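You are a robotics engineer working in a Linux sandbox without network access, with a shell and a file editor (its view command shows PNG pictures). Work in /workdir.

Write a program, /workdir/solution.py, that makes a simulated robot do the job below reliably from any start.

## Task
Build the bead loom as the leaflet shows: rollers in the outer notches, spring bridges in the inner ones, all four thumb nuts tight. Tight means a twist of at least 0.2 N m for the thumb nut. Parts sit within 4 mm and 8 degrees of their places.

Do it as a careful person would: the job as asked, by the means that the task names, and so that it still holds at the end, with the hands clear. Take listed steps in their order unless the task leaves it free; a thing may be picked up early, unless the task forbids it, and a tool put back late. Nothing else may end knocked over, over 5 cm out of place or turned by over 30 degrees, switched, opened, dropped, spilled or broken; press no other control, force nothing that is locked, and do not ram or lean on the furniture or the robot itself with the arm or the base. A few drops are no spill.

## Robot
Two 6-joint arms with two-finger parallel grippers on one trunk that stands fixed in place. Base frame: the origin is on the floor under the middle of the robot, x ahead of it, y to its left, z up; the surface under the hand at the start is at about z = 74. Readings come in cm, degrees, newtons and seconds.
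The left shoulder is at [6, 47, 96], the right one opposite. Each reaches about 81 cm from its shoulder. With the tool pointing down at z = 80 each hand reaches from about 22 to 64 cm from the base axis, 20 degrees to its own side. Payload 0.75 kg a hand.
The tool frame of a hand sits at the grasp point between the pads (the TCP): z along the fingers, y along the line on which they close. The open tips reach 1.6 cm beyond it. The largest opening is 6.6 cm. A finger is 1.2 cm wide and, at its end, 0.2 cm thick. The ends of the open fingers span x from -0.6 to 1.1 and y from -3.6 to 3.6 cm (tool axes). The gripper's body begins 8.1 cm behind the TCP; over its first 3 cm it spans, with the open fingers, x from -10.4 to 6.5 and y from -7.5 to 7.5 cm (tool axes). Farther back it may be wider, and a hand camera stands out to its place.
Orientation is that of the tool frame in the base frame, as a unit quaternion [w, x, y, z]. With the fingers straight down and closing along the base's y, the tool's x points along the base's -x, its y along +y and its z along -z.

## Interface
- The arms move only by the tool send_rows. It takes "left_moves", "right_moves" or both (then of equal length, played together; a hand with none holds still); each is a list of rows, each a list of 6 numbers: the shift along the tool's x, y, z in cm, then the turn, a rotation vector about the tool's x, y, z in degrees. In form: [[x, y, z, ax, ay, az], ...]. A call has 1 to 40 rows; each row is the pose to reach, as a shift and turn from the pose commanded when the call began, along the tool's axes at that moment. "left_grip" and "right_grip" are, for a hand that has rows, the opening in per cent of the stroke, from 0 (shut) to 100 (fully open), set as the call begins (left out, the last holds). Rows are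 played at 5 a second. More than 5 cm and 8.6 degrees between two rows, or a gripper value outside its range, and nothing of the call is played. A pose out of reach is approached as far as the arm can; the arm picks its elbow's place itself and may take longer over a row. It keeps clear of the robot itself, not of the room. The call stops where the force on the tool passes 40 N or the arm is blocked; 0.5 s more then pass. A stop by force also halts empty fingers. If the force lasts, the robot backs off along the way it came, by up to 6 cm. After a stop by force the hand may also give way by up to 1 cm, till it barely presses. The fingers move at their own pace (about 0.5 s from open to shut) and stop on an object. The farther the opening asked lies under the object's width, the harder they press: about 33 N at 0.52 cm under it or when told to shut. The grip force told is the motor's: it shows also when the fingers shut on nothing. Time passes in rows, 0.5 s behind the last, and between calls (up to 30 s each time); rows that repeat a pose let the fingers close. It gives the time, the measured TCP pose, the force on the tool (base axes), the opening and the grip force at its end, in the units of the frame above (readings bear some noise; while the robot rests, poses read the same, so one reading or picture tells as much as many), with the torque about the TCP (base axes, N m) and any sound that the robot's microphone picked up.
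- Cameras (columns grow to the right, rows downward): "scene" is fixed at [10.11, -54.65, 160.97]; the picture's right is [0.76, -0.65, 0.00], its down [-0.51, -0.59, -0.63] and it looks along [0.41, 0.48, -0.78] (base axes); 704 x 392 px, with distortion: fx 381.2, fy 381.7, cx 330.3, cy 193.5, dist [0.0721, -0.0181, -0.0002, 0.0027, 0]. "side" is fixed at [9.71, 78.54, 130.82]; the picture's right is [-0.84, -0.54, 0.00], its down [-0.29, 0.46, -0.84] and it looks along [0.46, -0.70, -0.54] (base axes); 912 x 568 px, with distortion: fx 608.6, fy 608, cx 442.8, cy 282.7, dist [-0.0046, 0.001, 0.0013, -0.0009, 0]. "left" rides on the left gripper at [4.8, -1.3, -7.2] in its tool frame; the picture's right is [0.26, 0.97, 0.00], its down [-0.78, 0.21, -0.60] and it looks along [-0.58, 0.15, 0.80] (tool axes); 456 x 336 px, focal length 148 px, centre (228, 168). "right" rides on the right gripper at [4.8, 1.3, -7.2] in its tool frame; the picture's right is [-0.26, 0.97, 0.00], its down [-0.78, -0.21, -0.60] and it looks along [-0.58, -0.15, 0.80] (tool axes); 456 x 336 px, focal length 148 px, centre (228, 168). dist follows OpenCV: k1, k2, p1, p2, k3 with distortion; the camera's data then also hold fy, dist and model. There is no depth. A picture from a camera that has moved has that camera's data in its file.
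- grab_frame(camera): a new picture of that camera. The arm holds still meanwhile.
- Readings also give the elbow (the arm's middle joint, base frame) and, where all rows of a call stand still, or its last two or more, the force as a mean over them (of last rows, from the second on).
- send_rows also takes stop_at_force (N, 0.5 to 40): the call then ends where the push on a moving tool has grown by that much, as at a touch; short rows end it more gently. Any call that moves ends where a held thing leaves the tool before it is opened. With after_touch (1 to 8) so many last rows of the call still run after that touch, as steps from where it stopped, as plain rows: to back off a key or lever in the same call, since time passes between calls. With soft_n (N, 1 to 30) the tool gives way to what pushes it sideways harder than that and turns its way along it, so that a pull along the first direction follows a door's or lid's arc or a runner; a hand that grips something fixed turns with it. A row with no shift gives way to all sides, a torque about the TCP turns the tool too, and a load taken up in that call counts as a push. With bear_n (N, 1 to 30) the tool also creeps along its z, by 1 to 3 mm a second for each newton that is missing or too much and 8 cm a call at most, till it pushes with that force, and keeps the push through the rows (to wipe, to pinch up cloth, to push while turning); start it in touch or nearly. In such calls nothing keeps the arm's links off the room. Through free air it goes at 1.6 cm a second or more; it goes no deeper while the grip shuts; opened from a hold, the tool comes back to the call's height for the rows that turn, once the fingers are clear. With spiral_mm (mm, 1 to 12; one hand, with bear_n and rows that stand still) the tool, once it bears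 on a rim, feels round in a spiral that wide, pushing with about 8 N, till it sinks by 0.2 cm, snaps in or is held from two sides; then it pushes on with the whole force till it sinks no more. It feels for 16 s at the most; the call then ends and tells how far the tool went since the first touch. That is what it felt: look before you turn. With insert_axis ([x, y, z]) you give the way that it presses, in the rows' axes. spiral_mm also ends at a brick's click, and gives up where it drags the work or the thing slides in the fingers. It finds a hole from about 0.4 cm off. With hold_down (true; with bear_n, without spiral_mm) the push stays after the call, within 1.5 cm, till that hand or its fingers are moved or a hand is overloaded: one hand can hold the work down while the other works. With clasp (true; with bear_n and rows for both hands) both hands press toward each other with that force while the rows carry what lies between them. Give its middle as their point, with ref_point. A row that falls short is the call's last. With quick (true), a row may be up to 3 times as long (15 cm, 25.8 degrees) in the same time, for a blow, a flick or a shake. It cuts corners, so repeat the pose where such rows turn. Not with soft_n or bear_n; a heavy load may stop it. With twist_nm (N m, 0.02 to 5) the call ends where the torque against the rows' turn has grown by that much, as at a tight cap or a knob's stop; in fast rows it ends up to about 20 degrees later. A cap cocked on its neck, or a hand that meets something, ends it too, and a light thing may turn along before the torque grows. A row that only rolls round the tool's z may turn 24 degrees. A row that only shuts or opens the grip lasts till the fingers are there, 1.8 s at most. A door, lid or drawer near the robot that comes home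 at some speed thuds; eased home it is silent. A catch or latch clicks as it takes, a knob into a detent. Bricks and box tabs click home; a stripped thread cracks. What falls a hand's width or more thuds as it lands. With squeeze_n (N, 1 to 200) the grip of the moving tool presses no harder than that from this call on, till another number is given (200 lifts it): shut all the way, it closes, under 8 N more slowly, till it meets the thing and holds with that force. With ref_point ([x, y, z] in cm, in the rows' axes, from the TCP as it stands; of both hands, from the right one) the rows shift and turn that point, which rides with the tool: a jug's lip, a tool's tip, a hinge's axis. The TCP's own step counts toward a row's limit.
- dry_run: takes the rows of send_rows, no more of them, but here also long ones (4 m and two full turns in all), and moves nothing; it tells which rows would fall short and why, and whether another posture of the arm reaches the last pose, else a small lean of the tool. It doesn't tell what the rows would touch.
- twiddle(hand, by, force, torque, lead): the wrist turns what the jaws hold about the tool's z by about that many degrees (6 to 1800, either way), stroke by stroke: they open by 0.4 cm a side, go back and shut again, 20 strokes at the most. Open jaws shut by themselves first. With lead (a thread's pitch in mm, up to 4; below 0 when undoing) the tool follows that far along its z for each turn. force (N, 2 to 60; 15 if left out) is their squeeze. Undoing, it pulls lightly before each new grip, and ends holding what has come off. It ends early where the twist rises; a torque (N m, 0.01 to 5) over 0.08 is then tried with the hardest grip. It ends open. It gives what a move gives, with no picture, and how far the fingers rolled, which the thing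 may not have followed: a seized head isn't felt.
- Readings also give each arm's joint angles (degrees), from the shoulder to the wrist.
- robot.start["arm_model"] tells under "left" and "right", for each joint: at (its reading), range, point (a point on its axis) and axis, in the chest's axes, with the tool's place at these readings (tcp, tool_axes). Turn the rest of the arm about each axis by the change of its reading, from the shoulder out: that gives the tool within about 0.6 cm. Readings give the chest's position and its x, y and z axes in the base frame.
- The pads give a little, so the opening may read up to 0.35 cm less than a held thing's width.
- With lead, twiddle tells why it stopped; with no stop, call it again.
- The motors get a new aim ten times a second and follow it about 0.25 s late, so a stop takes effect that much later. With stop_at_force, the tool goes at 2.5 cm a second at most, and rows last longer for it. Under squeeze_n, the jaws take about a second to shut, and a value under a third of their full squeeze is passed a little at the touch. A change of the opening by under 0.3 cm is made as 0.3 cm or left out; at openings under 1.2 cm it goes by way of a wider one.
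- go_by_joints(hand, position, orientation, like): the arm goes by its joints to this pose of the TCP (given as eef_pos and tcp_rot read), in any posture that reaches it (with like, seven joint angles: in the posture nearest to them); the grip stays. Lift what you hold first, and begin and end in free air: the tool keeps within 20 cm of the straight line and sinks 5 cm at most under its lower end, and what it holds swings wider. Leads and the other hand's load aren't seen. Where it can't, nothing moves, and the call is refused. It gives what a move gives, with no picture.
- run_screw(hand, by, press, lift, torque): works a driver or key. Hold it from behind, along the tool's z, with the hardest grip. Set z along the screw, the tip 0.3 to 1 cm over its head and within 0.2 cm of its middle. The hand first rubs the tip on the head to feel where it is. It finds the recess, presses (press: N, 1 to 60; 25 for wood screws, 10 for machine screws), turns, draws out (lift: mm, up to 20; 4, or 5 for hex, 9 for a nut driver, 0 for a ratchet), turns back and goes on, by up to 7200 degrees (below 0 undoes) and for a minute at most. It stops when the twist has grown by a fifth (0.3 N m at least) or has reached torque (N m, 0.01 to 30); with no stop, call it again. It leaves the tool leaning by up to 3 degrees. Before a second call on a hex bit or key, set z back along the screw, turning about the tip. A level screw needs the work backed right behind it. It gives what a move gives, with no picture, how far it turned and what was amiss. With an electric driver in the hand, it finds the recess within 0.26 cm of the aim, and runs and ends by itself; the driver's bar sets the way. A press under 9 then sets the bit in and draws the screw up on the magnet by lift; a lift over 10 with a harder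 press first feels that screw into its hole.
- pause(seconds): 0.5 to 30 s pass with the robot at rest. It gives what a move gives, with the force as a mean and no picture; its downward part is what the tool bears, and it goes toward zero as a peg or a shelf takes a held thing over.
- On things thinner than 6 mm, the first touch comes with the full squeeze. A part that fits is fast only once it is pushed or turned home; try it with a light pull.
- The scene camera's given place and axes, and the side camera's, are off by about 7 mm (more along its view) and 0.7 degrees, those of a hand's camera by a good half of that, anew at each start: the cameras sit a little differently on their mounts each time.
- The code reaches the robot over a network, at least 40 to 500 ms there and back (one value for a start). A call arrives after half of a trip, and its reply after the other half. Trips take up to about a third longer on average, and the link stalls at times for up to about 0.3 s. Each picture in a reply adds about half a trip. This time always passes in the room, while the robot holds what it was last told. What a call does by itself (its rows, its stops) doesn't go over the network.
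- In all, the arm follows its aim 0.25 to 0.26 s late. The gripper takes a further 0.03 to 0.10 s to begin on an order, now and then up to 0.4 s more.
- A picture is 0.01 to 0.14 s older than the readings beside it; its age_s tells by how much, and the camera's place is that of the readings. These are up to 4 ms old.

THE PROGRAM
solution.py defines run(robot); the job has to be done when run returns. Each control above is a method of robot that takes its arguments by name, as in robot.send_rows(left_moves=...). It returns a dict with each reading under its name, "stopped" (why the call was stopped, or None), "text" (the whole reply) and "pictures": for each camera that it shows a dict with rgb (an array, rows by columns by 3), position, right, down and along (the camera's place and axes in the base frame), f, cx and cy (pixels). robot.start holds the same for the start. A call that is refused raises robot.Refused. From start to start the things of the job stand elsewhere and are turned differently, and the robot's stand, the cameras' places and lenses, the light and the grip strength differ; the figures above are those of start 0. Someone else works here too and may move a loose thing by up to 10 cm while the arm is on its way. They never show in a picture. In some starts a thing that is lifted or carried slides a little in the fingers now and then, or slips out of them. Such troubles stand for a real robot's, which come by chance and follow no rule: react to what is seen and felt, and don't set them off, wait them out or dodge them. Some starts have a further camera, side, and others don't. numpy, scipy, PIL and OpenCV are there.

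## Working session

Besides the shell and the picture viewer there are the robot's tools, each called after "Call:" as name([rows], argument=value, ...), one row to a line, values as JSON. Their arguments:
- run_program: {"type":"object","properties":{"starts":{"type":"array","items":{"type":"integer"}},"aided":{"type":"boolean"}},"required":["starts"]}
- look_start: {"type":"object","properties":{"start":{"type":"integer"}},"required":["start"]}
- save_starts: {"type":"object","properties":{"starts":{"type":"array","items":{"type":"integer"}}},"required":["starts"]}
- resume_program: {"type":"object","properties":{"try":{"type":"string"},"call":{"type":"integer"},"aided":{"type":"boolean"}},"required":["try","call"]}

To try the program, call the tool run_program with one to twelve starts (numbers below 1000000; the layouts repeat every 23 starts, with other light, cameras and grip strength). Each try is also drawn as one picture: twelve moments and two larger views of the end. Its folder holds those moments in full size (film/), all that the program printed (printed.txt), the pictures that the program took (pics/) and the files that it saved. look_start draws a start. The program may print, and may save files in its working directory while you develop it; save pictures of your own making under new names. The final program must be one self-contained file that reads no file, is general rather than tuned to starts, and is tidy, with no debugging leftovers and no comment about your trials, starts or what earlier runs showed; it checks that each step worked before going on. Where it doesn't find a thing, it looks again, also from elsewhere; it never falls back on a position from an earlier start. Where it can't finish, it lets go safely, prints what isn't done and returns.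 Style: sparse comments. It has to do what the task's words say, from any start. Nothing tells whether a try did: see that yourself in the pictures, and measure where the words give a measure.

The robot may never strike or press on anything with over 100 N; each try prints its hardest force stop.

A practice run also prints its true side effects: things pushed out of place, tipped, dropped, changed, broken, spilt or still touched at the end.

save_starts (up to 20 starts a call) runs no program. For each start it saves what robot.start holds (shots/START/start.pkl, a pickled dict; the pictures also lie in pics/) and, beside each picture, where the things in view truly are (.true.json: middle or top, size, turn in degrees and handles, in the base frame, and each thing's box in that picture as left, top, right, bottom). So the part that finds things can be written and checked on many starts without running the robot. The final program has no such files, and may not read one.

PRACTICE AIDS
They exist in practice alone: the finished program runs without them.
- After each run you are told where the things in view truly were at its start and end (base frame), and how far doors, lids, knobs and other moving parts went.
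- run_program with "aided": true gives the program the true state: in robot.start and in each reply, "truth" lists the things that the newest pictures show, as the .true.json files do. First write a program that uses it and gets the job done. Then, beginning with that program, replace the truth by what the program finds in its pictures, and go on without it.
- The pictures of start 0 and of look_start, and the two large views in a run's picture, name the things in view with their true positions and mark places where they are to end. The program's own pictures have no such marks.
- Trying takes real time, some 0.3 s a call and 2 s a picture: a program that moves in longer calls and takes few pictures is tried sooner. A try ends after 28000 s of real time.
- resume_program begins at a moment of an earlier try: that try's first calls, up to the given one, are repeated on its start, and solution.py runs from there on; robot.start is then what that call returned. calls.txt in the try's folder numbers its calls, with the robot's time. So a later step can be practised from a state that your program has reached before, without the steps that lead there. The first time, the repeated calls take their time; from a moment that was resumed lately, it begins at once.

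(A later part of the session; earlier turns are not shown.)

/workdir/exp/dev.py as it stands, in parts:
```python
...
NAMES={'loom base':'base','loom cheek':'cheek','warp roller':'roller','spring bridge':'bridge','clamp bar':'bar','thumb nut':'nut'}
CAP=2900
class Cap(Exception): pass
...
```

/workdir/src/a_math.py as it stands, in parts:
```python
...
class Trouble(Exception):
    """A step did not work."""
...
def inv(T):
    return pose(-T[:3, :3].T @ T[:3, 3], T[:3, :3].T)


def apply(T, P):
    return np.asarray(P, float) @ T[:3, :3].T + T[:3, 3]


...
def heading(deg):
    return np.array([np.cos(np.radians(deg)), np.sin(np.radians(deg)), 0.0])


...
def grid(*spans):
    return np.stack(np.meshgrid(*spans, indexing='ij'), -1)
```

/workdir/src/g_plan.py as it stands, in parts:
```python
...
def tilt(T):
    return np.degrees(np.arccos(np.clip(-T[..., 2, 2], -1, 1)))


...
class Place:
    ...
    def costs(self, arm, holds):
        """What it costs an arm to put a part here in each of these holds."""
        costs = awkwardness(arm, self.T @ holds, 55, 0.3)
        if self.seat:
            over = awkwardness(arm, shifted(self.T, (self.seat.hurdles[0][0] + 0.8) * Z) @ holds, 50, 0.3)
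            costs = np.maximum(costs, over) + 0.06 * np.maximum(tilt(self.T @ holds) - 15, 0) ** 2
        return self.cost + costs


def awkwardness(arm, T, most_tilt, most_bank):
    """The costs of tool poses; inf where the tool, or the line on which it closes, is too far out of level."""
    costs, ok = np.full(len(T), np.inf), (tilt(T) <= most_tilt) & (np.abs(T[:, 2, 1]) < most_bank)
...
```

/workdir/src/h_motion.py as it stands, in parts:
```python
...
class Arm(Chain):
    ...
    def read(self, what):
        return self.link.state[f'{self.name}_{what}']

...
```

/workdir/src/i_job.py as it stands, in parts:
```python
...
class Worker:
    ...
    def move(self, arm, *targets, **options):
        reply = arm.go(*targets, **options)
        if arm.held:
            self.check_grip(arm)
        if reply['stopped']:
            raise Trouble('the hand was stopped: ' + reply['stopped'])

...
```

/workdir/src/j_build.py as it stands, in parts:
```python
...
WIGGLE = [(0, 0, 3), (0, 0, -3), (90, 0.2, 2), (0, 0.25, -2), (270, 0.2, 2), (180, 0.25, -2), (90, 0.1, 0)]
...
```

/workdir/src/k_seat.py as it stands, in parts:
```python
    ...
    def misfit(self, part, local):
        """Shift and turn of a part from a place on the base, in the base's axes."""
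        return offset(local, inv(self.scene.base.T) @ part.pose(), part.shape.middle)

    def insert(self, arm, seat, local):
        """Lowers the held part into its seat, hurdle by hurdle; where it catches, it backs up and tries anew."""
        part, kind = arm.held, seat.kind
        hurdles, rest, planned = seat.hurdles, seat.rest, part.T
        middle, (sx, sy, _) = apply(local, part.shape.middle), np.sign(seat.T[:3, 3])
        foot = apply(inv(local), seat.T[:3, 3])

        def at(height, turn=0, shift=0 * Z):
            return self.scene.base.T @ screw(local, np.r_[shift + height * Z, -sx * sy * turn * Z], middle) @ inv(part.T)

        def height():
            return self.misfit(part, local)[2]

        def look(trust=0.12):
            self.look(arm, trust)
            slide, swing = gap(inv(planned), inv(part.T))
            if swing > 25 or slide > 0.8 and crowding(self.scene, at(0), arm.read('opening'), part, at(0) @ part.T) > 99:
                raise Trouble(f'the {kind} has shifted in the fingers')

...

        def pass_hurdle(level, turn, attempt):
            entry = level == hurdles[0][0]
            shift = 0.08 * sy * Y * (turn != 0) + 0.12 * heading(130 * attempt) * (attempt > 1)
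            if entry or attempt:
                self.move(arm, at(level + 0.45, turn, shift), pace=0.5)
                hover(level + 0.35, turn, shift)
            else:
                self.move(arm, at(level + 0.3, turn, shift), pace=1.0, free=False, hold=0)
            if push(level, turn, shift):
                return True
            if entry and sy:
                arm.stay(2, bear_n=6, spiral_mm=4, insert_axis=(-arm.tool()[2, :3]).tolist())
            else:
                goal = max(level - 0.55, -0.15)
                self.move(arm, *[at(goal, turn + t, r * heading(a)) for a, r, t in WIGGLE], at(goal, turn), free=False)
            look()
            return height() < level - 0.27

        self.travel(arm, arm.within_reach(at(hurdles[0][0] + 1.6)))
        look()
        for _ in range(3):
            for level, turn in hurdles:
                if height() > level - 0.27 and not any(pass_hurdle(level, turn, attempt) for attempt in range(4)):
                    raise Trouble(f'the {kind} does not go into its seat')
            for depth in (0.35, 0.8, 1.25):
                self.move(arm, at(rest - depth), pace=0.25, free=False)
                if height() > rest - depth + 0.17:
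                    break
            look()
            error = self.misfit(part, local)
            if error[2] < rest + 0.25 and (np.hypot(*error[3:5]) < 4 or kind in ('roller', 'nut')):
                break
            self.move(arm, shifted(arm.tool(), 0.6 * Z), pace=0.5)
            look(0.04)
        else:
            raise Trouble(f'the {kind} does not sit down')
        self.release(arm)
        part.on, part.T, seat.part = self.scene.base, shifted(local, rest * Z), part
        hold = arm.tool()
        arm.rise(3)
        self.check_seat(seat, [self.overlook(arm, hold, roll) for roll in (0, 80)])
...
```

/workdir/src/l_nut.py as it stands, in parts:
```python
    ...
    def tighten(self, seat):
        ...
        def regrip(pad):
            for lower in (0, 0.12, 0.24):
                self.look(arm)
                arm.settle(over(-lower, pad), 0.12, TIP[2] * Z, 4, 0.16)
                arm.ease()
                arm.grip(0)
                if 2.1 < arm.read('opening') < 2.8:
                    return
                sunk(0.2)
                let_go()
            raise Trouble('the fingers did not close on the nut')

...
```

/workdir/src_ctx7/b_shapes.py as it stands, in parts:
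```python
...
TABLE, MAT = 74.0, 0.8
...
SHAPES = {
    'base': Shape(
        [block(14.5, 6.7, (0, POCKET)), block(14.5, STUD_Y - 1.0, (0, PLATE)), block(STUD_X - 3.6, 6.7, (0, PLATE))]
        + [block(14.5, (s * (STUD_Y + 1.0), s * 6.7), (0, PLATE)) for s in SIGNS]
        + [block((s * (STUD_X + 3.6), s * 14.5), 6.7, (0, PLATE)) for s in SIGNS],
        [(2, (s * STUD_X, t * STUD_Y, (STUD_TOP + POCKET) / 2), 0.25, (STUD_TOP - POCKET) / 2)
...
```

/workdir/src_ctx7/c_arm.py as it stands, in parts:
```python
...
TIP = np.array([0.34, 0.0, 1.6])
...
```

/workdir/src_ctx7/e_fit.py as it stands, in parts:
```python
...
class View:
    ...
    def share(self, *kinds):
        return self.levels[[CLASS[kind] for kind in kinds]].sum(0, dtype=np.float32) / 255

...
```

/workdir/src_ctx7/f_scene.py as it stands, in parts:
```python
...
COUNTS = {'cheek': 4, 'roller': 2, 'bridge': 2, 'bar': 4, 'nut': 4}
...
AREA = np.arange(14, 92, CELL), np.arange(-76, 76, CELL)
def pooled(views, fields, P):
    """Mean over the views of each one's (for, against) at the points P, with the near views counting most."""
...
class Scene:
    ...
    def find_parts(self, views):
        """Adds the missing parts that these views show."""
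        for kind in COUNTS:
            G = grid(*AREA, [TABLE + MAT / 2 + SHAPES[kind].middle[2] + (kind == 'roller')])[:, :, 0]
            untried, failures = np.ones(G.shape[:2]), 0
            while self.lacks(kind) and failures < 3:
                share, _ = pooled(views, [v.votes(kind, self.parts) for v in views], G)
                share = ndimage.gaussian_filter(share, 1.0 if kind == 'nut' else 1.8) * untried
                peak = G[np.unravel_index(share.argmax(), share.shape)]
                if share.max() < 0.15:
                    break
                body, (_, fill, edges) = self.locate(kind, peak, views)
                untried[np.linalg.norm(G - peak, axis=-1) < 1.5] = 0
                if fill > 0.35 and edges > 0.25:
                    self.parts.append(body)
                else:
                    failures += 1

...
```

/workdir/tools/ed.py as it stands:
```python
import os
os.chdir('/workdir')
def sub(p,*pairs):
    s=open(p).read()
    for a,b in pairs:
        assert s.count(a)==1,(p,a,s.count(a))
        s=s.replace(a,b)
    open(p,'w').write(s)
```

```bash
cd /workdir; cp -r src src_ctx8; PYTHONPATH=tools python3 - <<'E'
from ed import *
sub('src/k_seat.py',
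("""        foot = apply(inv(local), seat.T[:3, 3])
""","""        foot, tries = apply(inv(local), seat.T[:3, 3]), collections.Counter()
"""),
("""        def pass_hurdle(level, turn, attempt):
            entry = level == hurdles[0][0]
            shift = 0.08 * sy * Y * (turn != 0) + 0.12 * heading(130 * attempt) * (attempt > 1)
""","""        def wiggle(goal, turn):
            self.move(arm, *[at(goal, turn + t, r * heading(a)) for a, r, t in WIGGLE], at(goal, turn), free=False)

        def press_home():
            for depth in (0.35, 0.8, 1.25):
                self.move(arm, at(rest - depth), pace=0.25, free=False)
                if height() > rest - depth + 0.17:
                    break
            look()
            error = self.misfit(part, local)
            return error[2] < rest + 0.25 and (np.hypot(*error[3:5]) < 4 or kind in ('roller', 'nut'))

        def pass_hurdle(level, turn):
            entry, attempt = level == hurdles[0][0], tries[level]
            tries[level] += 1
            shift = 0.08 * sy * Y * (turn != 0) + 0.12 * heading(130 * attempt) * (attempt > 1)
"""),
("""                self.move(arm, at(level + 0.3, turn, shift), pace=1.0, free=False, hold=0)
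""","""                self.move(arm, at(level + 0.3, turn, shift), pace=1.0, free=False, hold=0)
"""),
("""                goal = max(level - 0.55, -0.15)
                self.move(arm, *[at(goal, turn + t, r * heading(a)) for a, r, t in WIGGLE], at(goal, turn), free=False)
""","""                wiggle(max(level - 0.55, -0.15), turn)
"""),
("""not any(pass_hurdle(level, turn, attempt) for attempt in range(4)):""","""not any(pass_hurdle(level, turn) for _ in range(4)):"""),
("""            for depth in (0.35, 0.8, 1.25):
                self.move(arm, at(rest - depth), pace=0.25, free=False)
                if height() > rest - depth + 0.17:
                    break
            look()
            error = self.misfit(part, local)
            if error[2] < rest + 0.25 and (np.hypot(*error[3:5]) < 4 or kind in ('roller', 'nut')):
                break
            self.move""","""            if press_home():
                break
            wiggle(rest - 0.15, 0)
            if press_home():
                break
            self.move"""))
sub('exp/dev.py',("CAP=2900","CAP=4000"))
E
grep -n -B3 -A28 "49\|stopped" runs/017_start79/dev.txt | grep -n "stop" | head; grep -n "stop" runs/017_start7[59]/dev.txt | head
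```

```text
4:8:[115 235s]   > send_rows {} | stopped in row 1 (right hand): the held thing left the tool; the commanded pose is now the measured one
71:75:[323 601s]   > send_rows {} | stops so far: 1, the hardest at 49 N / stopped in row 7 (right hand): the force on the tool passed its limit at 49 N (the readings are from after the stop); the commanded pose is now the measured one
72:76:[323 601s] TROUBLE the hand was stopped: stopped in row 7 (right hand): the force on the tool passed its limit at 49 N (the readings are from after the stop); the commanded pose is now the measured one
191:202:[721 1286s]   > send_rows {'bear_n': 6, 'spiral_mm': 4} | the right tool went since the first touch: [-0.23, -0.24, -0.09] / stops so far: 1, the hardest at 49 N / stopped in row 2 (right hand): it sank and bears again, or is held from two sides; the commanded pose is now the measured one
205:216:[753 1333s]   > send_rows {'bear_n': 6, 'spiral_mm': 4} | the left tool went since the first touch: [-0.03, 0.02, -0.69] / stops so far: 1, the hardest at 49 N / stopped in row 2 (left hand): it sank and bears again, or is held from two sides; the commanded pose is now the measured one
230:241:[812 1423s]   > send_rows {'bear_n': 6, 'spiral_mm': 4} | the right tool went since the first touch: [-0.02, -0.05, -0.63] / stops so far: 1, the hardest at 49 N / stopped in row 2 (right hand): it sank and bears again, or is held from two sides; the commanded pose is now the measured one
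237:248:[885 1542s]   > send_rows {'twist_nm': 0.15} | stops so far: 1, the hardest at 49 N / stopped in row 19 (right hand): the torque grew by the amount asked; the commanded pose is now the measured one
241:252:[1000 1712s]   > send_rows {'twist_nm': 0.15} | stops so far: 1, the hardest at 49 N / stopped in row 19 (right hand): the torque grew by the amount asked; the commanded pose is now the measured one
245:256:[1120 1892s]   > send_rows {'twist_nm': 0.15} | stops so far: 1, the hardest at 49 N / stopped in row 19 (left hand): the torque grew by the amount asked; the commanded pose is now the measured one
249:260:[1248 2069s]   > send_rows {'twist_nm': 0.15} | stops so far: 1, the hardest at 49 N / stopped in row 18 (left hand): the torque grew by the amount asked; the commanded pose is now the measured one
runs/017_start75/dev.txt:236:[896 1641s]   > send_rows {'twist_nm': 0.15} | stopped in row 19 (left hand): the torque grew by the amount asked; the commanded pose is now the measured one
runs/017_start75/dev.txt:271:[1033 1888s]   > send_rows {'bear_n': 6, 'spiral_mm': 4} | the left tool went since the first touch: [-0.02, 0.18, -0.61] / stopped in row 2 (left hand): it sank and bears again, or is held from two sides; the commanded pose is now the measured one
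runs/017_start75/dev.txt:278:[1105 2005s]   > send_rows {'twist_nm': 0.15} | stopped in row 19 (left hand): the torque grew by the amount asked; the commanded pose is now the measured one
runs/017_start75/dev.txt:282:[1191 2151s]   > send_rows {'twist_nm': 0.15} | stopped in row 18 (right hand): the torque grew by the amount asked; the commanded pose is now the measured one
runs/017_start75/dev.txt:286:[1271 2282s]   > send_rows {'twist_nm': 0.15} | stopped in row 19 (right hand): the torque grew by the amount asked; the commanded pose is now the measured one
runs/017_start79/dev.txt:8:[115 235s]   > send_rows {} | stopped in row 1 (right hand): the held thing left the tool; the commanded pose is now the measured one
runs/017_start79/dev.txt:75:[323 601s]   > send_rows {} | stops so far: 1, the hardest at 49 N / stopped in row 7 (right hand): the force on the tool passed its limit at 49 N (the readings are from after the stop); the commanded pose is now the measured one
runs/017_start79/dev.txt:76:[323 601s] TROUBLE the hand was stopped: stopped in row 7 (right hand): the force on the tool passed its limit at 49 N (the readings are from after the stop); the commanded pose is now the measured one
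runs/017_start79/dev.txt:202:[721 1286s]   > send_rows {'bear_n': 6, 'spiral_mm': 4} | the right tool went since the first touch: [-0.23, -0.24, -0.09] / stops so far: 1, the hardest at 49 N / stopped in row 2 (right hand): it sank and bears again, or is held from two sides; the commanded pose is now the measured one
runs/017_start79/dev.txt:216:[753 1333s]   > send_rows {'bear_n': 6, 'spiral_mm': 4} | the left tool went since the first touch: [-0.03, 0.02, -0.69] / stops so far: 1, the hardest at 49 N / stopped in row 2 (left hand): it sank and bears again, or is held from two sides; the commanded pose is now the measured one
```

```bash
cd /workdir; sed -n 1,80p runs/017_start79/dev.txt | cut -c1-190
```

```text
[44 76s] survey 16 base [42.76  5.76 87.37] stretch 60.0 front 20.0 [[42.8, 5.5, -93.0]] [ 0.5  0.   0.2 -0.3  0.8  2. ] [ 0.4  0.  -0.1 -0.2 -1.6 -0.2]
[44 76s] checkpoint
[103 196s] survey 16 base [37.3   2.18 90.04] stretch 54.2 front 20.0 [[37.2, 2.0, -91.0]] [ 0.6  0.   0.2 -0.3  0.7  2. ] [ 0.4  0.1 -0.3 -0.2 -1.5 -0.2]
[103 196s] checkpoint
[108 226s] inspect cheek [ 56.66 -33.95  77.36] up [-0.   -0.01  1.  ] moved [0.11 0.56] fix [-0.11  0.06 -0.11 -0.14 -0.04  0.07]
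[108 226s] take right cheek tilt 1 cost 0 w 1.8 q [ 14. -33.  59.   1.  64. -36.]
[114 234s]   held [-0.08  0.04  2.56  0.69  0.37  0.59] support [115. 142.] fill 0.93 open 1.82
[115 235s]   > send_rows {} | stopped in row 1 (right hand): the held thing left the tool; the commanded pose is now the measured one
[115 235s] TROUBLE the cheek has slipped out
[161 313s] survey 16 base [37.21  2.28 90.08] stretch 54.2 front 20.0 [[37.2, 2.0, -91.0]] [ 0.7 -0.2  0.4 -0.3  0.7  2.1] [ 0.6  0.   0.  -0.2 -1.8 -0.1]
[161 313s] checkpoint
[166 342s] inspect cheek [ 56.53 -33.86  77.39] up [-0.   -0.01  1.  ] moved [  0.08 179.7 ] fix [-0.08  0.06 -0.13 -0.1  -0.11  0.03]
[166 342s] take right cheek tilt 1 cost 0 w 1.8 q [ 15. -33.  59.   1.  64. -35.]
[172 350s]   held [-0.07 -0.03 -0.05  0.99  0.19  0.04] support [185. 227.] fill 0.97 open 1.73
[174 356s]     misfit [ 0.22  0.11  9.33  0.   -0.08 -2.21] F [-1.2, -3.0, -0.1]
[179 363s]     misfit [ 0.05 -0.06  6.98 -0.23 -0.04 -0.14] F [-0.4, 0.8, 1.5]
[181 367s]     misfit [ 0.01 -0.12  0.43 -0.14 -0.11  0.54] F [-1.9, -4.3, 10.1]
[182 369s]     misfit [-0.   -0.14  0.4  -0.22 -0.03  0.39] F [-3.7, -6.4, 17.3]
[184 372s]     misfit [ 0.01 -0.04  0.02 -0.69 -0.04  0.04] F [-3.5, -4.5, 3.5]
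[185 373s]     misfit [ 0.08 -0.08 -0.03 -0.37 -0.19  0.19] F [-3.1, -7.0, 5.4]
[186 373s]     misfit [ 0.08 -0.04 -0.06 -0.36 -0.11  0.19] F [-3.1, -7.0, 5.4]
[192 383s]    seen cheek [ 0.02  0.02  0.05  0.52  0.85 -0.4 ] 0.92 [105. 171.]
[192 383s] SEATED cheek [-10.    4.8] truth (array([ 0.02, -0.17, -0.05]), 1.0, 0)
[192 383s] checkpoint
[195 388s]    base True [0.19 0.06] support 36 97
[197 392s] inspect cheek [ 54.16 -23.35  77.49] up [-0.02 -0.    1.  ] moved [0.1  1.21] fix [-0.22  0.11 -0.13  0.04 -0.3  -0.14]
[197 392s] take right cheek tilt 1 cost 0 w 1.8 q [ 27. -30.  54.  -1.  67. -67.]
[204 400s]   held [-0.06 -0.03  0.09  0.52 -1.03  0.41] support [183. 229.] fill 0.97 open 1.73
[206 405s]     misfit [-0.13 -0.01  9.07 -0.1   0.08  0.05] F [-2.1, -1.3, -0.2]
[210 411s]     misfit [ 0.04 -0.07  7.02 -0.08 -0.15  0.01] F [0.9, 1.1, 0.9]
[212 415s]     misfit [ 0.04 -0.08  0.09  0.02 -0.08 -0.04] F [0.7, -0.7, 1.7]
[213 416s]     misfit [ 0.05 -0.07 -0.03  0.02 -0.08 -0.04] F [-0.4, -1.4, 5.2]
[214 416s]     misfit [ 0.05 -0.1  -0.07  0.06 -0.13  0.11] F [-0.4, -1.4, 5.2]
[220 426s]    seen cheek [-0.02  0.04  0.01 -0.33  1.41 -0.42] 0.91 [ 86. 170.]
[220 426s] SEATED cheek [-10.   -4.8] truth (array([ 0.09, -0.17, -0.05]), 1.0, 0)
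[220 426s] checkpoint
[226 438s] inspect cheek [53.54 29.06 77.56] up [-0.  0.  1.] moved [  0.16 179.49] fix [-0.17 -0.09 -0.13  0.13 -0.6  -0.02]
[226 438s] take left cheek tilt 0 cost 0 w 1.8 q [-20. -36.  65.  -0.  61. -78.]
[233 447s]   held [-0.1   0.02  0.11 -0.4  -0.05 -0.26] support [171. 216.] fill 0.95 open 1.73
[235 454s]     misfit [ 0.02 -0.21  9.22 -0.49  0.08 -0.19] F [1.0, -0.8, 1.8]
[239 460s]     misfit [ 0.02 -0.04  6.95  0.01 -0.01  0.1 ] F [0.9, -1.2, 1.3]
[241 464s]     misfit [-0.   -0.09  0.1  -0.17 -0.03  0.06] F [0.1, -0.1, 2.7]
[242 466s]     misfit [-0.02 -0.11  0.08 -0.25  0.04  0.14] F [-0.1, 2.3, 8.6]
[243 466s]     misfit [-0.05 -0.02  0.02 -0.54  0.08  0.23] F [-0.1, 2.3, 8.6]
[249 475s]    seen cheek [ 0.04  0.02 -0.   -0.5  -0.06 -0.21] 0.93 [103. 162.]
[249 475s] SEATED cheek [10.   4.8] truth (array([-0.08, -0.03, -0.05]), 0.0, 0)
[249 475s] checkpoint
[254 492s] inspect cheek [58.9  41.69 74.89] up [-0.01  1.   -0.01] moved [0.14 0.86] fix [-0.2  -0.03  0.01  0.09 -0.65  0.18]
[254 492s] take left cheek tilt 20 cost 5.614933365138153 w 4.97 q [ -13.  -21.   44.   17.   78. -123.]
[261 506s]   held [-0.09 -0.02 -0.01  1.07 -0.34  0.27] support [126. 152.] fill 0.97 open 4.91
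[261 506s] HANDOVER [42. -6. 91.] q [-47. -42.  61. -50.  42.  10.] [ 31. -58.  87.  60.  49.  12.] gap 0.8
[275 534s]   held [-0.04 -0.04  0.03  0.13 -1.27 -0.66] support [165. 232.] fill 0.97 open 1.69
[277 540s]     misfit [ 0.19 -0.19  8.68 -0.53  0.51 -0.62] F [1.7, 2.4, 1.2]
[283 547s]     misfit [ 0.   -0.01  7.15 -0.08 -0.16  0.02] F [-2.2, -2.7, 0.9]
[284 549s]     misfit [ 0.02 -0.02  6.72 -0.01 -0.07  0.04] F [-0.2, -0.3, 0.8]
[286 554s]     misfit [ 0.16 -0.09  0.41 -0.22 -0.35 -0.01] F [1.5, -0.1, 0.9]
[287 556s]     misfit [ 0.14 -0.08  0.05 -0.21 -0.32 -0.09] F [1.6, 1.7, 1.7]
[288 557s]     misfit [ 0.14 -0.08  0.05 -0.21 -0.32 -0.09] F [1.8, 2.0, 1.9]
[289 557s]   held [-0.06  0.09 -0.36  0.61 -7.45 -0.72] support [185. 231.] fill 0.89 open 1.67
[289 557s]     misfit [-0.16 -0.12  0.28  0.37  7.11  1.11] F [1.8, 2.0, 1.9]
[291 559s]   held [ 0.01  0.   -0.12  0.62 -1.04  0.2 ] support [189. 229.] fill 0.88 open 1.67
[291 559s]     misfit [-0.21 -0.11  0.52  1.35  8.5   1.44] F [0.8, 2.6, 0.1]
[293 563s]     misfit [-0.14 -0.26  1.17 -0.91 -0.16  0.33] F [-6.5, -11.2, 10.1]
[294 566s]     misfit [-0.06 -0.33  1.19 -0.86 -0.31  0.18] F [-7.7, -13.9, 15.6]
[296 568s]   held [-0.21 -0.09  0.51  0.08 -1.41  1.67] support [194. 235.] fill 0.92 open 1.69
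[296 568s]     misfit [-0.09 -0.14  0.84 -0.39  0.51 -1.07] F [-7.1, -10.0, 7.5]
[303 576s]     misfit [-0.08 -0.15  0.97 -0.42  0.01  0.13] F [-4.5, -10.4, 16.9]
[304 578s]     misfit [-0.04 -0.21  0.99 -0.39 -0.16  0.05] F [-9.2, -16.0, 17.5]
[306 581s]   held [-0.04  0.    0.02  0.08 -1.35 -0.05] support [193. 230.] fill 0.89 open 1.69
[306 581s]     misfit [-0.09 -0.12  1.14 -1.25  0.36  0.07] F [-6.8, -9.3, 10.6]
[313 589s]     misfit [ 0.09 -0.35  1.35 -0.3  -0.54 -0.3 ] F [-10.0, -17.0, 25.2]
[314 591s]     misfit [ 0.1  -0.38  1.39 -0.3  -0.69 -0.3 ] F [-12.2, -20.8, 27.9]
[316 594s]   held [-0.06 -0.01  0.11  0.1  -1.71 -0.2 ] support [189. 226.] fill 0.89 open 1.69
[316 594s]     misfit [-0.1  -0.12  1.24 -0.66  0.65  0.4 ] F [-10.3, -17.6, 21.3]
[323 601s]   > send_rows {} | stops so far: 1, the hardest at 49 N / stopped in row 7 (right hand): the force on the tool passed its limit at 49 N (the readings are from after the stop); the
[323 601s] TROUBLE the hand was stopped: stopped in row 7 (right hand): the force on the tool passed its limit at 49 N (the readings are from after the stop); the commanded pose is now the m
[324 604s] set_down [38.    0.5  75.95] [0. 0. 1.] tilt 44
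[326 608s]   held [-0.04  0.    0.13 -0.36 -0.39  0.1 ] support [200. 228.] fill 0.87 open 1.69
[375 690s] survey 16 base [38.03  3.45 88.21] stretch 55.3 front 20.0 [[38.0, 3.2, -92.0]] [ 0.6  0.   0.2 -0.4  0.8  2. ] [ 0.4  0.3 -0.3 -0.1 -1.5 -0.2]
[375 690s] checkpoint
```

```bash
cd /workdir; PYTHONPATH=tools python3 - <<'E'
from ed import *
sub('src/k_seat.py',
("""                wiggle(max(level - 0.55, -0.15), turn)
            look()
""","""                wiggle(max(level - 0.55, -0.15), turn)
            if np.hypot(*arm.read('wrist_force')[:2]) > 17:
                raise Trouble(f'the {kind} binds')
            look()
"""))
sub('src/g_plan.py',
("""            costs = np.maximum(costs, over) + 0.06 * np.maximum(tilt(self.T @ holds) - 15, 0) ** 2
""","""            costs = np.maximum(costs, over) + 0.06 * np.maximum(tilt(self.T @ holds) - 15, 0) ** 2
        if self.seat and self.seat.kind == 'cheek':
            # A cheek that is pushed from the side, or beside its bore, binds on the stud.
            aside = np.abs(holds[:, 0, :3] @ TIP + holds[:, 0, 3])
            costs += 0.12 * np.maximum(tilt(self.T @ holds) - 15, 0) ** 2 + 25 * np.maximum(aside - 0.7, 0) ** 2
"""))
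sub('src/f_scene.py',
("""        for kind in COUNTS:
            G = grid(*AREA, [TABLE + MAT / 2 + SHAPES[kind].middle[2] + (kind == 'roller')])[:, :, 0]
            untried, failures = np.ones(G.shape[:2]), 0
""","""        fields = [(v.share('table', 'mat', 'base'), v.share('other', 'leaflet')) for v in views]
        top = ndimage.uniform_filter(pooled(views, fields, grid(*AREA, [TABLE])[:, :, 0])[0], 25) > 0.3
        for kind in COUNTS:
            G = grid(*AREA, [TABLE + MAT / 2 + SHAPES[kind].middle[2] + (kind == 'roller')])[:, :, 0]
            untried, failures = top.copy(), 0
"""))
sub('src/l_nut.py',
("""            for lower in (0, 0.12, 0.24):
                self.look(arm)
""","""            for lower in (0, 0.12, 0.24):
                self.look(arm, need_base=False)
"""))
E
cat src/e_fit.py; cat tools/off.py; tail -2 nets/n3.log
```

```text
# ---------------------------------------------------------------- fitting shapes to pictures

ORIGIN = np.array([45.0, 0.0, TABLE])
VIEW_PLAY = np.array([0.2, 0.2, 0.2, 0.5, 0.5, 0.4])


def screw(T, x, about=ORIGIN):
    R = rot(x[3:])
    return pose(about + R @ (T[:3, 3] - about) + x[:3], frame(*(R @ T[:3, 1:3]).T))


def lever(point):
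    """Turns a small motion about ORIGIN into the same motion about this point."""
    A = np.eye(6)
    A[:3, 3:] = np.radians(np.cross(np.eye(3), point - ORIGIN)).T
    return A


def offset(A, B, point=(0, 0, 0)):
    """Shift (of a point that rides along) and turn that lead from pose A to pose B."""
    return np.r_[apply(B, point) - apply(A, point), rotvec(B[:3, :3] @ A[:3, :3].T)]


def sample(image, u):
    u = u.astype(np.float32)
    values = cv2.remap(image, u[..., 0], u[..., 1], cv2.INTER_LINEAR, borderMode=cv2.BORDER_REPLICATE)
    return values.astype(np.float32)


def best_peak(g, steps, liking):
    """Per row, the place and height of the best liked peak of g."""
    top = (g[:, 1:-1] >= g[:, :-2]) & (g[:, 1:-1] > g[:, 2:])
    j = (top * liking[:, 1:-1]).argmax(1) + 1
    i = np.arange(len(j))
    a, b, c = g[i, j - 1], g[i, j], g[i, j + 1]
    fine = np.clip(0.5 * (a - c) / np.minimum(a - 2 * b + c, -1e-6), -0.5, 0.5)
    return steps[j] + fine * (steps[1] - steps[0]), b * top[i, j - 1]


class Body:
    """A thing with its pose T: in the room, or relative to the body or the arm that it is on."""

    def __init__(self, kind, T, on=None):
        self.kind, self.shape, self.T, self.on = kind, SHAPES[kind], T, on

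    def carrier(self, view=None):
        if self.on is None:
            return np.eye(4)
        if isinstance(self.on, Body):
            return self.on.T
        return view.tool if view is not None and view.arm is self.on else self.on.tool()

    def pose(self, view=None):
        return self.carrier(view) @ self.T

    def centre(self):
        return apply(self.pose(), self.shape.middle)


class View:
    """A hand camera's picture, with what each pixel shows and the tool's pose as far as it is known."""

    def __init__(self, picture, arm, reading, opening, prob):
        self.arm, self.reading, self.opening = arm, reading, opening
        self.f, self.centre = picture['f'], np.array([picture['cx'], picture['cy']])
        self.rgb, self.levels = picture['rgb'], np.round(255 * prob).astype(np.uint8)
        self.size = np.array(self.rgb.shape[1::-1])
        self.clear = cv2.erode(1 - self.share('finger'), np.ones((4, 4)))
        self.tool = arm.true(reading)

    def share(self, *kinds):
        return self.levels[[CLASS[kind] for kind in kinds]].sum(0, dtype=np.float32) / 255

    def camera(self):
        return self.tool @ self.arm.mount

    def project(self, P, camera=None):
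        Q = apply(inv(self.camera() if camera is None else camera), P)
        return self.f * Q[..., :2] / np.maximum(Q[..., 2:], 0.5) + self.centre, Q[..., 2]

    def inside(self, u, depth, margin=2):
        return (depth > 1.5) & (u >= margin).all(-1) & (u < self.size - 1 - margin).all(-1)

    def rays(self, u):
        return np.concatenate([(u - self.centre) / self.f, np.ones_like(u[..., :1])], -1) @ self.camera()[:3, :3].T

    def mask(self, body):
        out, T, C = np.zeros(self.size[::-1], np.uint8), body.pose(self), self.camera()
        for piece in body.shape.pieces:
            u, depth = self.project(apply(T, piece), C)
            if depth.min() > 1:
                cv2.fillConvexPoly(out, cv2.convexHull(np.round(u * 16).astype(np.int32)), 1, shift=4)
        return out

    def votes(self, kind, explained=()):
        """Per pixel, how much speaks for a part of this kind and how much against; what may hide it is neither."""
        own = self.share(kind)
        for body in explained:
            own = own * (1 - cv2.dilate(self.mask(body), np.ones((5, 5))))
        return own, self.share('table', 'mat', 'leaflet', 'base') + 0.5 * self.share('other')

    def shows(self, P, others):
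        """Which of these points lie in the picture with none of the bodies before them."""
        C = self.camera()
        keep, D = self.inside(*self.project(P, C)), P - C[:3, 3]
        towards = unit(D)
        for other in others if keep.any() else ():
            S = other.pose(self)
            near = np.linalg.norm(np.cross(towards, apply(S, other.shape.middle) - C[:3, 3]), axis=1)
            m = keep & (near < other.shape.radius)
            if m.any():
                keep[m] = other.shape.hit(apply(inv(S), C[:3, 3]), D[m] @ S[:3, :3], 0.05) > 0.99
        return keep

    def fill(self, body, others):
        """How much of the body the picture shows as a thing of its kind, and how much of it is in sight."""
        P = apply(body.pose(self), body.shape.filling)
        u = self.project(P)[0][None]
        free = self.shows(P, [b for b in others if b is not body]) * sample(self.clear, u)
        return (free * sample(self.levels[CLASS[body.kind]], u) / 255).mean(), free.mean()

    def edges(self, body, others):
        """The body's visible edge points: place, pixel, normal, length in pixels, and whether on its outline."""
        C, T = self.camera(), body.pose(self)
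        eye = apply(inv(T), C[:3, 3])
        E = body.shape.outline(eye)
        P = apply(T, E[:, :3])
        u, depth = self.project(P, C)
        keep = self.inside(u, depth)
        keep[keep] = body.shape.hit(eye, E[keep, :3] - eye, 0.03) > 1
        keep[keep] = self.shows(P[keep], [b for b in others if b is not body])
        E, P, u = E[keep], P[keep], u[keep]
        t = (self.project(P + 0.1 * E[:, 3:] @ T[:3, :3].T, C)[0] - u) * 10
        n = unit(t[:, ::-1] * [1, -1])
        hits = np.isfinite(body.shape.hit(eye, self.rays(np.vstack([u + 0.6 * n, u - 0.6 * n])) @ T[:3, :3]))
        ahead, behind = hits.reshape(2, -1)
        n[ahead & ~behind] *= -1
        return P, u, n, np.linalg.norm(t, axis=1), ahead != behind

    def match(self, body, others, reach):
        """How far the picture's edges lie from the body's: rows of d(pixel)/d(motion), gaps, weights, lengths."""
        P, u, n, length, rim = self.edges(body, others)
        coarse = reach > 4
        if coarse:
            P, u, n, length, rim = P[rim], u[rim], n[rim], length[rim], rim[rim]
        if not len(P):
            return np.zeros((0, 6)), np.zeros(0), np.zeros(0), np.zeros(0)
        steps = np.arange(-reach - 1, reach + 1.01, 1.0 if coarse else 0.5)
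        line = u[:, None] + steps[:, None] * n[:, None]
        clear = sample(self.clear, line)
        own = sample(self.levels[CLASS[body.kind]], line) / 255
        g = np.maximum(own[:, :-2] - own[:, 2:], 0) * rim[:, None] * (1.0 if coarse else 0.4)
        if not coarse:
            beside = n[:, None, ::-1] * [1, -1]
            colour = sum(sample(self.rgb, line + k * beside) for k in (-1, 0, 1)) / 3
            change = colour[:, 2:] - colour[:, :-2]
            change = change + 1.5 * (change - change.mean(2, keepdims=True))
            g = g + np.linalg.norm(change, axis=2) / (colour.mean((1, 2))[:, None] + 25)
        g = g * clear[:, 1:-1]
        d, height = best_peak(g, steps[1:-1], np.sqrt(np.minimum(g, 0.6)) * np.exp(-(steps[1:-1] / reach) ** 2 * 1.4))
        length = np.minimum(length, 4) / 3 * clear[:, len(steps) // 2]
        C = self.camera()
        Q = apply(inv(C), P)
        J = (n @ C[:3, :2].T - (n * Q[:, :2]).sum(1, keepdims=True) / Q[:, 2:] * C[:3, 2]) * self.f / Q[:, 2:]
        return np.hstack([J, np.radians(np.cross(P - ORIGIN, J))]), d, length * np.clip((height - 0.04) / 0.14, 0, 1), length

    def support(self, body, others):
        """How much of the body's visible edge length the picture bears out, and that length."""
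        _, d, weight, length = self.match(body, others, 2)
        return weight @ np.exp(-d * d / 1.0), length.sum()


def adjust(views, bodies, priors, reaches, scene=None, play=1.0, calibrate=False):
    """Moves the views and the bodies in priors {body: (pose, spreads, axes)} till the bodies' edges fit the pictures.

    With play 0 the views stay; with calibrate the arms' slack is fitted too. Gives each free body's covariance.
    """
    scene = bodies if scene is None else scene
    arms = list(dict.fromkeys(v.arm for v in views)) if calibrate else []
    slots, size = {}, 0
    for thing, n in [(b, 6) for b in priors] + [(v, 6) for v in views if play] + [(a, len(Chain.SLACK)) for a in arms]:
        slots[thing], size = np.arange(size, size + n), size + n
    for reach in reaches:
        H0, g0 = np.zeros((size, size)), np.zeros(size)

        def lean_on(index, A, error, spread):
            H0[np.ix_(index, index)] += A.T @ (A / spread[:, None] ** 2)
            g0[index] += A.T @ (error / spread ** 2)

        for body, (T, spread, axes) in priors.items():
            K = np.kron(np.eye(2), axes.T)
            now = body.pose(views[0])
            lean_on(slots[body], K @ lever(apply(now, body.shape.middle)),
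                    K @ offset(now, body.carrier(views[0]) @ T, body.shape.middle), np.array(spread, float))
        for v in views if play else ():
            expected = v.arm.true(v.reading)
            index, A = slots[v], lever(apply(v.tool, -8 * Z))
            if calibrate:
                moved = [offset(expected, v.arm.true(v.reading, v.arm.slack + 0.01 * e), -8 * Z) * -100
                         for e in np.eye(len(Chain.SLACK))]
                index, A = np.r_[index, slots[v.arm]], np.hstack([A, np.transpose(moved)])
            lean_on(index, A, offset(v.tool, expected, -8 * Z), VIEW_PLAY * play)
        for a in arms:
            lean_on(slots[a], np.eye(len(a.slack)), -a.slack, Chain.SLACK)

        terms = []
        for v, body in itertools.product(views, bodies):
            movers = [(body, 1), (body.on, 1), (v, -1)] if not isinstance(body.on, Chain) else [(body, 1)]
            movers = [(m, s) for m, s in movers if m in slots and not isinstance(m, Chain)]
            if movers:
                J, d, weight, _ = v.match(body, scene, reach)
                if weight.any():
                    terms.append((np.concatenate([slots[m] for m, _ in movers]),
                                  np.hstack([s * J for _, s in movers]), d, weight))
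        x = np.zeros(size)
        for scale in (0.6, 0.35, 0.25):
            H, g = H0.copy(), g0.copy()
            for index, A, d, weight in terms:
                w = weight / (1 + ((d - A @ x[index]) / (scale * reach + 0.1)) ** 2) / (0.8 + 0.3 * reach) ** 2
                H[np.ix_(index, index)] += A.T @ (A * w[:, None])
                g[index] += A.T @ (w * d)
            x = np.linalg.solve(H, g)
        moved = {b: inv(b.carrier(views[0])) @ screw(b.pose(views[0]), x[slots[b]]) for b in priors}
        for body, T in moved.items():
            body.T = T
        for v in views if play else ():
            v.tool = screw(v.tool, x[slots[v]])
        for a in arms:
            a.slack = a.slack + x[slots[a]]
    cover = np.linalg.inv(H)
    levers = {b: lever(apply(b.pose(views[0]), b.shape.middle)) for b in priors}
    return {b: A @ cover[np.ix_(slots[b], slots[b])] @ A.T for b, A in levers.items()}


def refit_held(part, view, trust):
    """Finds a part in the fingers anew; a new pose has to fit better than the old one by the share trust."""
    gain = 2 * view.share(part.kind) + view.share('finger') - 1

    def slid(x, z, pitch):
        return Body(part.kind, pose(TIP, rot(Y * pitch)) @ pose([x, 0, z] - TIP) @ part.T, part.on)

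    @functools.cache
    def cover(slide):
        return gain[view.mask(slid(*slide)) > 0].sum()

    def worth(body):
        found, length = view.support(body, [])
        return found - 0.4 * length + 0.01 * gain[view.mask(body) > 0].sum() + trust * length * (body is part)

    best, tries = (0, 0, 0), [slid(0, 0, 0)]
    for size in (0.75, 0.25):
        for _ in range(4):
            best = max(map(tuple, best + size * grid([0, -1, 1], [0, -1, 1], [0, -16, 16]).reshape(-1, 3)), key=cover)
    tries.append(slid(*best))
    for body in tries:
        adjust([view], [body], {body: (body.T, [0.4, 0.06, 0.4, 2, 8, 2], view.tool[:3, :3])}, [6, 4, 3, 2, 2], play=0)
    part.T = max([part] + [b for b in tries if np.dot(view.fill(b, []), (1, -0.35)) > 0], key=worth).T


def find_mount(views, given):
    """Where the camera truly sits on the hand, from the outlines of the fingers."""
    sides = [(0, 1), (1, 2), (2, 3), (3, 0), (0, 4), (1, 5), (2, 6), (3, 7)]

    def outline(v):
        ends = []
        for s in SIGNS:
            V = finger(v.opening, s, (0, 4.2))
            ring = cv2.convexHull(v.project(V, given)[0].astype(np.float32), returnPoints=False).ravel()
            ends += [V[[a, b]] for a, b in zip(ring, np.roll(ring, -1)) if (a, b) in sides or (b, a) in sides]
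        P, D = [], []
        for a, b in ends:
            pixels = np.linalg.norm(np.diff(v.project(np.array([a, b]), given)[0], axis=0))
            share = np.arange(2, pixels - 1.9, 2.0) / pixels
            P.append(a + np.outer(share, b - a))
            D.append(np.tile(b - a, (len(share), 1)))
        P, D = np.vstack(P), np.vstack(D)
        t = v.project(P + 0.01 * D, given)[0] - v.project(P, given)[0]
        return P, unit(t[:, ::-1] * [1, -1])

    def camera(x):
        return screw(given, x, given[:3, 3])

    marks = [(v, *outline(v)) for v in views]
    darks = [cv2.GaussianBlur(v.share('finger'), (0, 0), 1.5) for v in views[:3]]

    def contrast(shift):
        total = 0
        for (v, P, n), dark in zip(marks, darks):
            u = v.project(P, shifted(given, shift))[0]
            total += (sample(dark, (u - 3 * n)[None]) - sample(dark, (u + 3 * n)[None])).sum()
        return total

    across = np.arange(-1.0, 1.1, 0.25)
    x = np.r_[max((given[:3, :3] @ d for d in itertools.product(across, across, 2 * across)), key=contrast), 0, 0, 0]
    spread = np.array([0.5, 0.5, 0.6, 0.25, 0.25, 0.25])
    for reach in (6, 4, 3, 2, 2):
        H, g = np.diag(spread ** -2), -x / spread ** 2
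        for v, P, n in marks:
            u = v.project(P, camera(x))[0]
            steps = np.arange(-reach - 1, reach + 1.01, 0.5)
            grey = sample(v.rgb, u[:, None] + steps[:, None] * n[:, None]).mean(2)
            rise = grey[:, 2:] - grey[:, :-2]
            d, height = best_peak(rise, steps[1:-1], rise / (grey[:, :-2] + 30))
            A = np.transpose([((v.project(P, camera(x + 0.01 * e))[0] - u) * n).sum(1) * 100 for e in np.eye(6)])
            w = (height > 12) / (1 + (d / (0.3 * reach)) ** 2) / 4
            H, g = H + A.T @ (A * w[:, None]), g + A.T @ (w * d)
        x = x + np.linalg.solve(H, g)
    return camera(x)


def given_mount(picture, reading):
    return inv(reading) @ pose(picture['position'], frame(picture['down'], picture['along']))


def reading_of(state, name):
    w, x, y, z = state[name + '_tcp_rot']
    return pose(state[name + '_eef_pos'], Rotation.from_quat([x, y, z, w]).as_matrix())
"""offline job from a run's log"""
import os; os.environ.setdefault('OPENBLAS_NUM_THREADS','1')
from lib import *
exec(compile(''.join(open(f).read() for f in sorted(glob.glob('/workdir/src/[h-y]_*.py'))),'h-y','exec'))
WEIGHTS=open(os.environ.get('NET','/workdir/nets/net.txt')).read()
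class Pic(dict):
    def __getitem__(s,k):
        x=dict.__getitem__(s,k)
        if k!='rgb': return x
        with open(s.d+'/'+x[0],'rb') as f: f.seek(x[1]);return cv2.imdecode(np.frombuffer(f.read(x[2]),np.uint8),1)
def load(d):
    log=pickle.load(open(d+'/log.pkl','rb'))
    for e in log:
        if isinstance(e.get('truth'),bytes): e['truth']=pickle.loads(e['truth'])
        if isinstance(e['pic']['rgb'],tuple): e['pic']=Pic(e['pic']);e['pic'].d=d
        elif isinstance(e['pic']['rgb'],bytes): e['pic']['rgb']=cv2.imdecode(np.frombuffer(e['pic']['rgb'],np.uint8),1)
    return log
class Fake:
    def __init__(s,st): s.start=st
def job_of(log,i=0):
    return Job(Fake(log[i]['state']))
def view_of(J,e,fitted=True):
    arm=J.arms[e['cam']=='right'];J.link.state=dict(e['state'])
    if 'mount' in e: arm.mount,arm.slack=e['mount'],e['slack']
    v=View(e['pic'],arm,arm.reading(),arm.read('opening'),J.segment(e['pic']['rgb']));v.e=e
    if fitted and 'tool' in e: v.tool=e['tool']
    return v
def bodies_of(e): return [Body(k,T) for k,T,_ in e['bodies']]
def scene_of(J,es):
    """the logged scene of these survey entries"""
    S=Scene.__new__(Scene);S.views=[view_of(J,e) for e in es];B=bodies_of(es[-1]);S.base,S.mats,S.parts=B[0],B[1:3],B[3:]
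    for b,(k,T,st) in zip(B,es[-1]['bodies']):
        if st=='seat':
            b.on,b.T=S.base,inv(S.base.T)@T;min([s for s in J.seats if s.kind==k],key=lambda s:gap(s.T,b.T)[0]).part=b
    S.map_clutter();J.scene=S;return S
24000 6175s loss 0.506 [0.92 0.96 0.95 0.93 0.94 0.87 0.74 0.7  0.81 0.86 0.96]
25000 6433s loss 0.476 [0.91 0.96 0.95 0.94 0.93 0.8  0.8  0.72 0.8  0.87 0.95]
```

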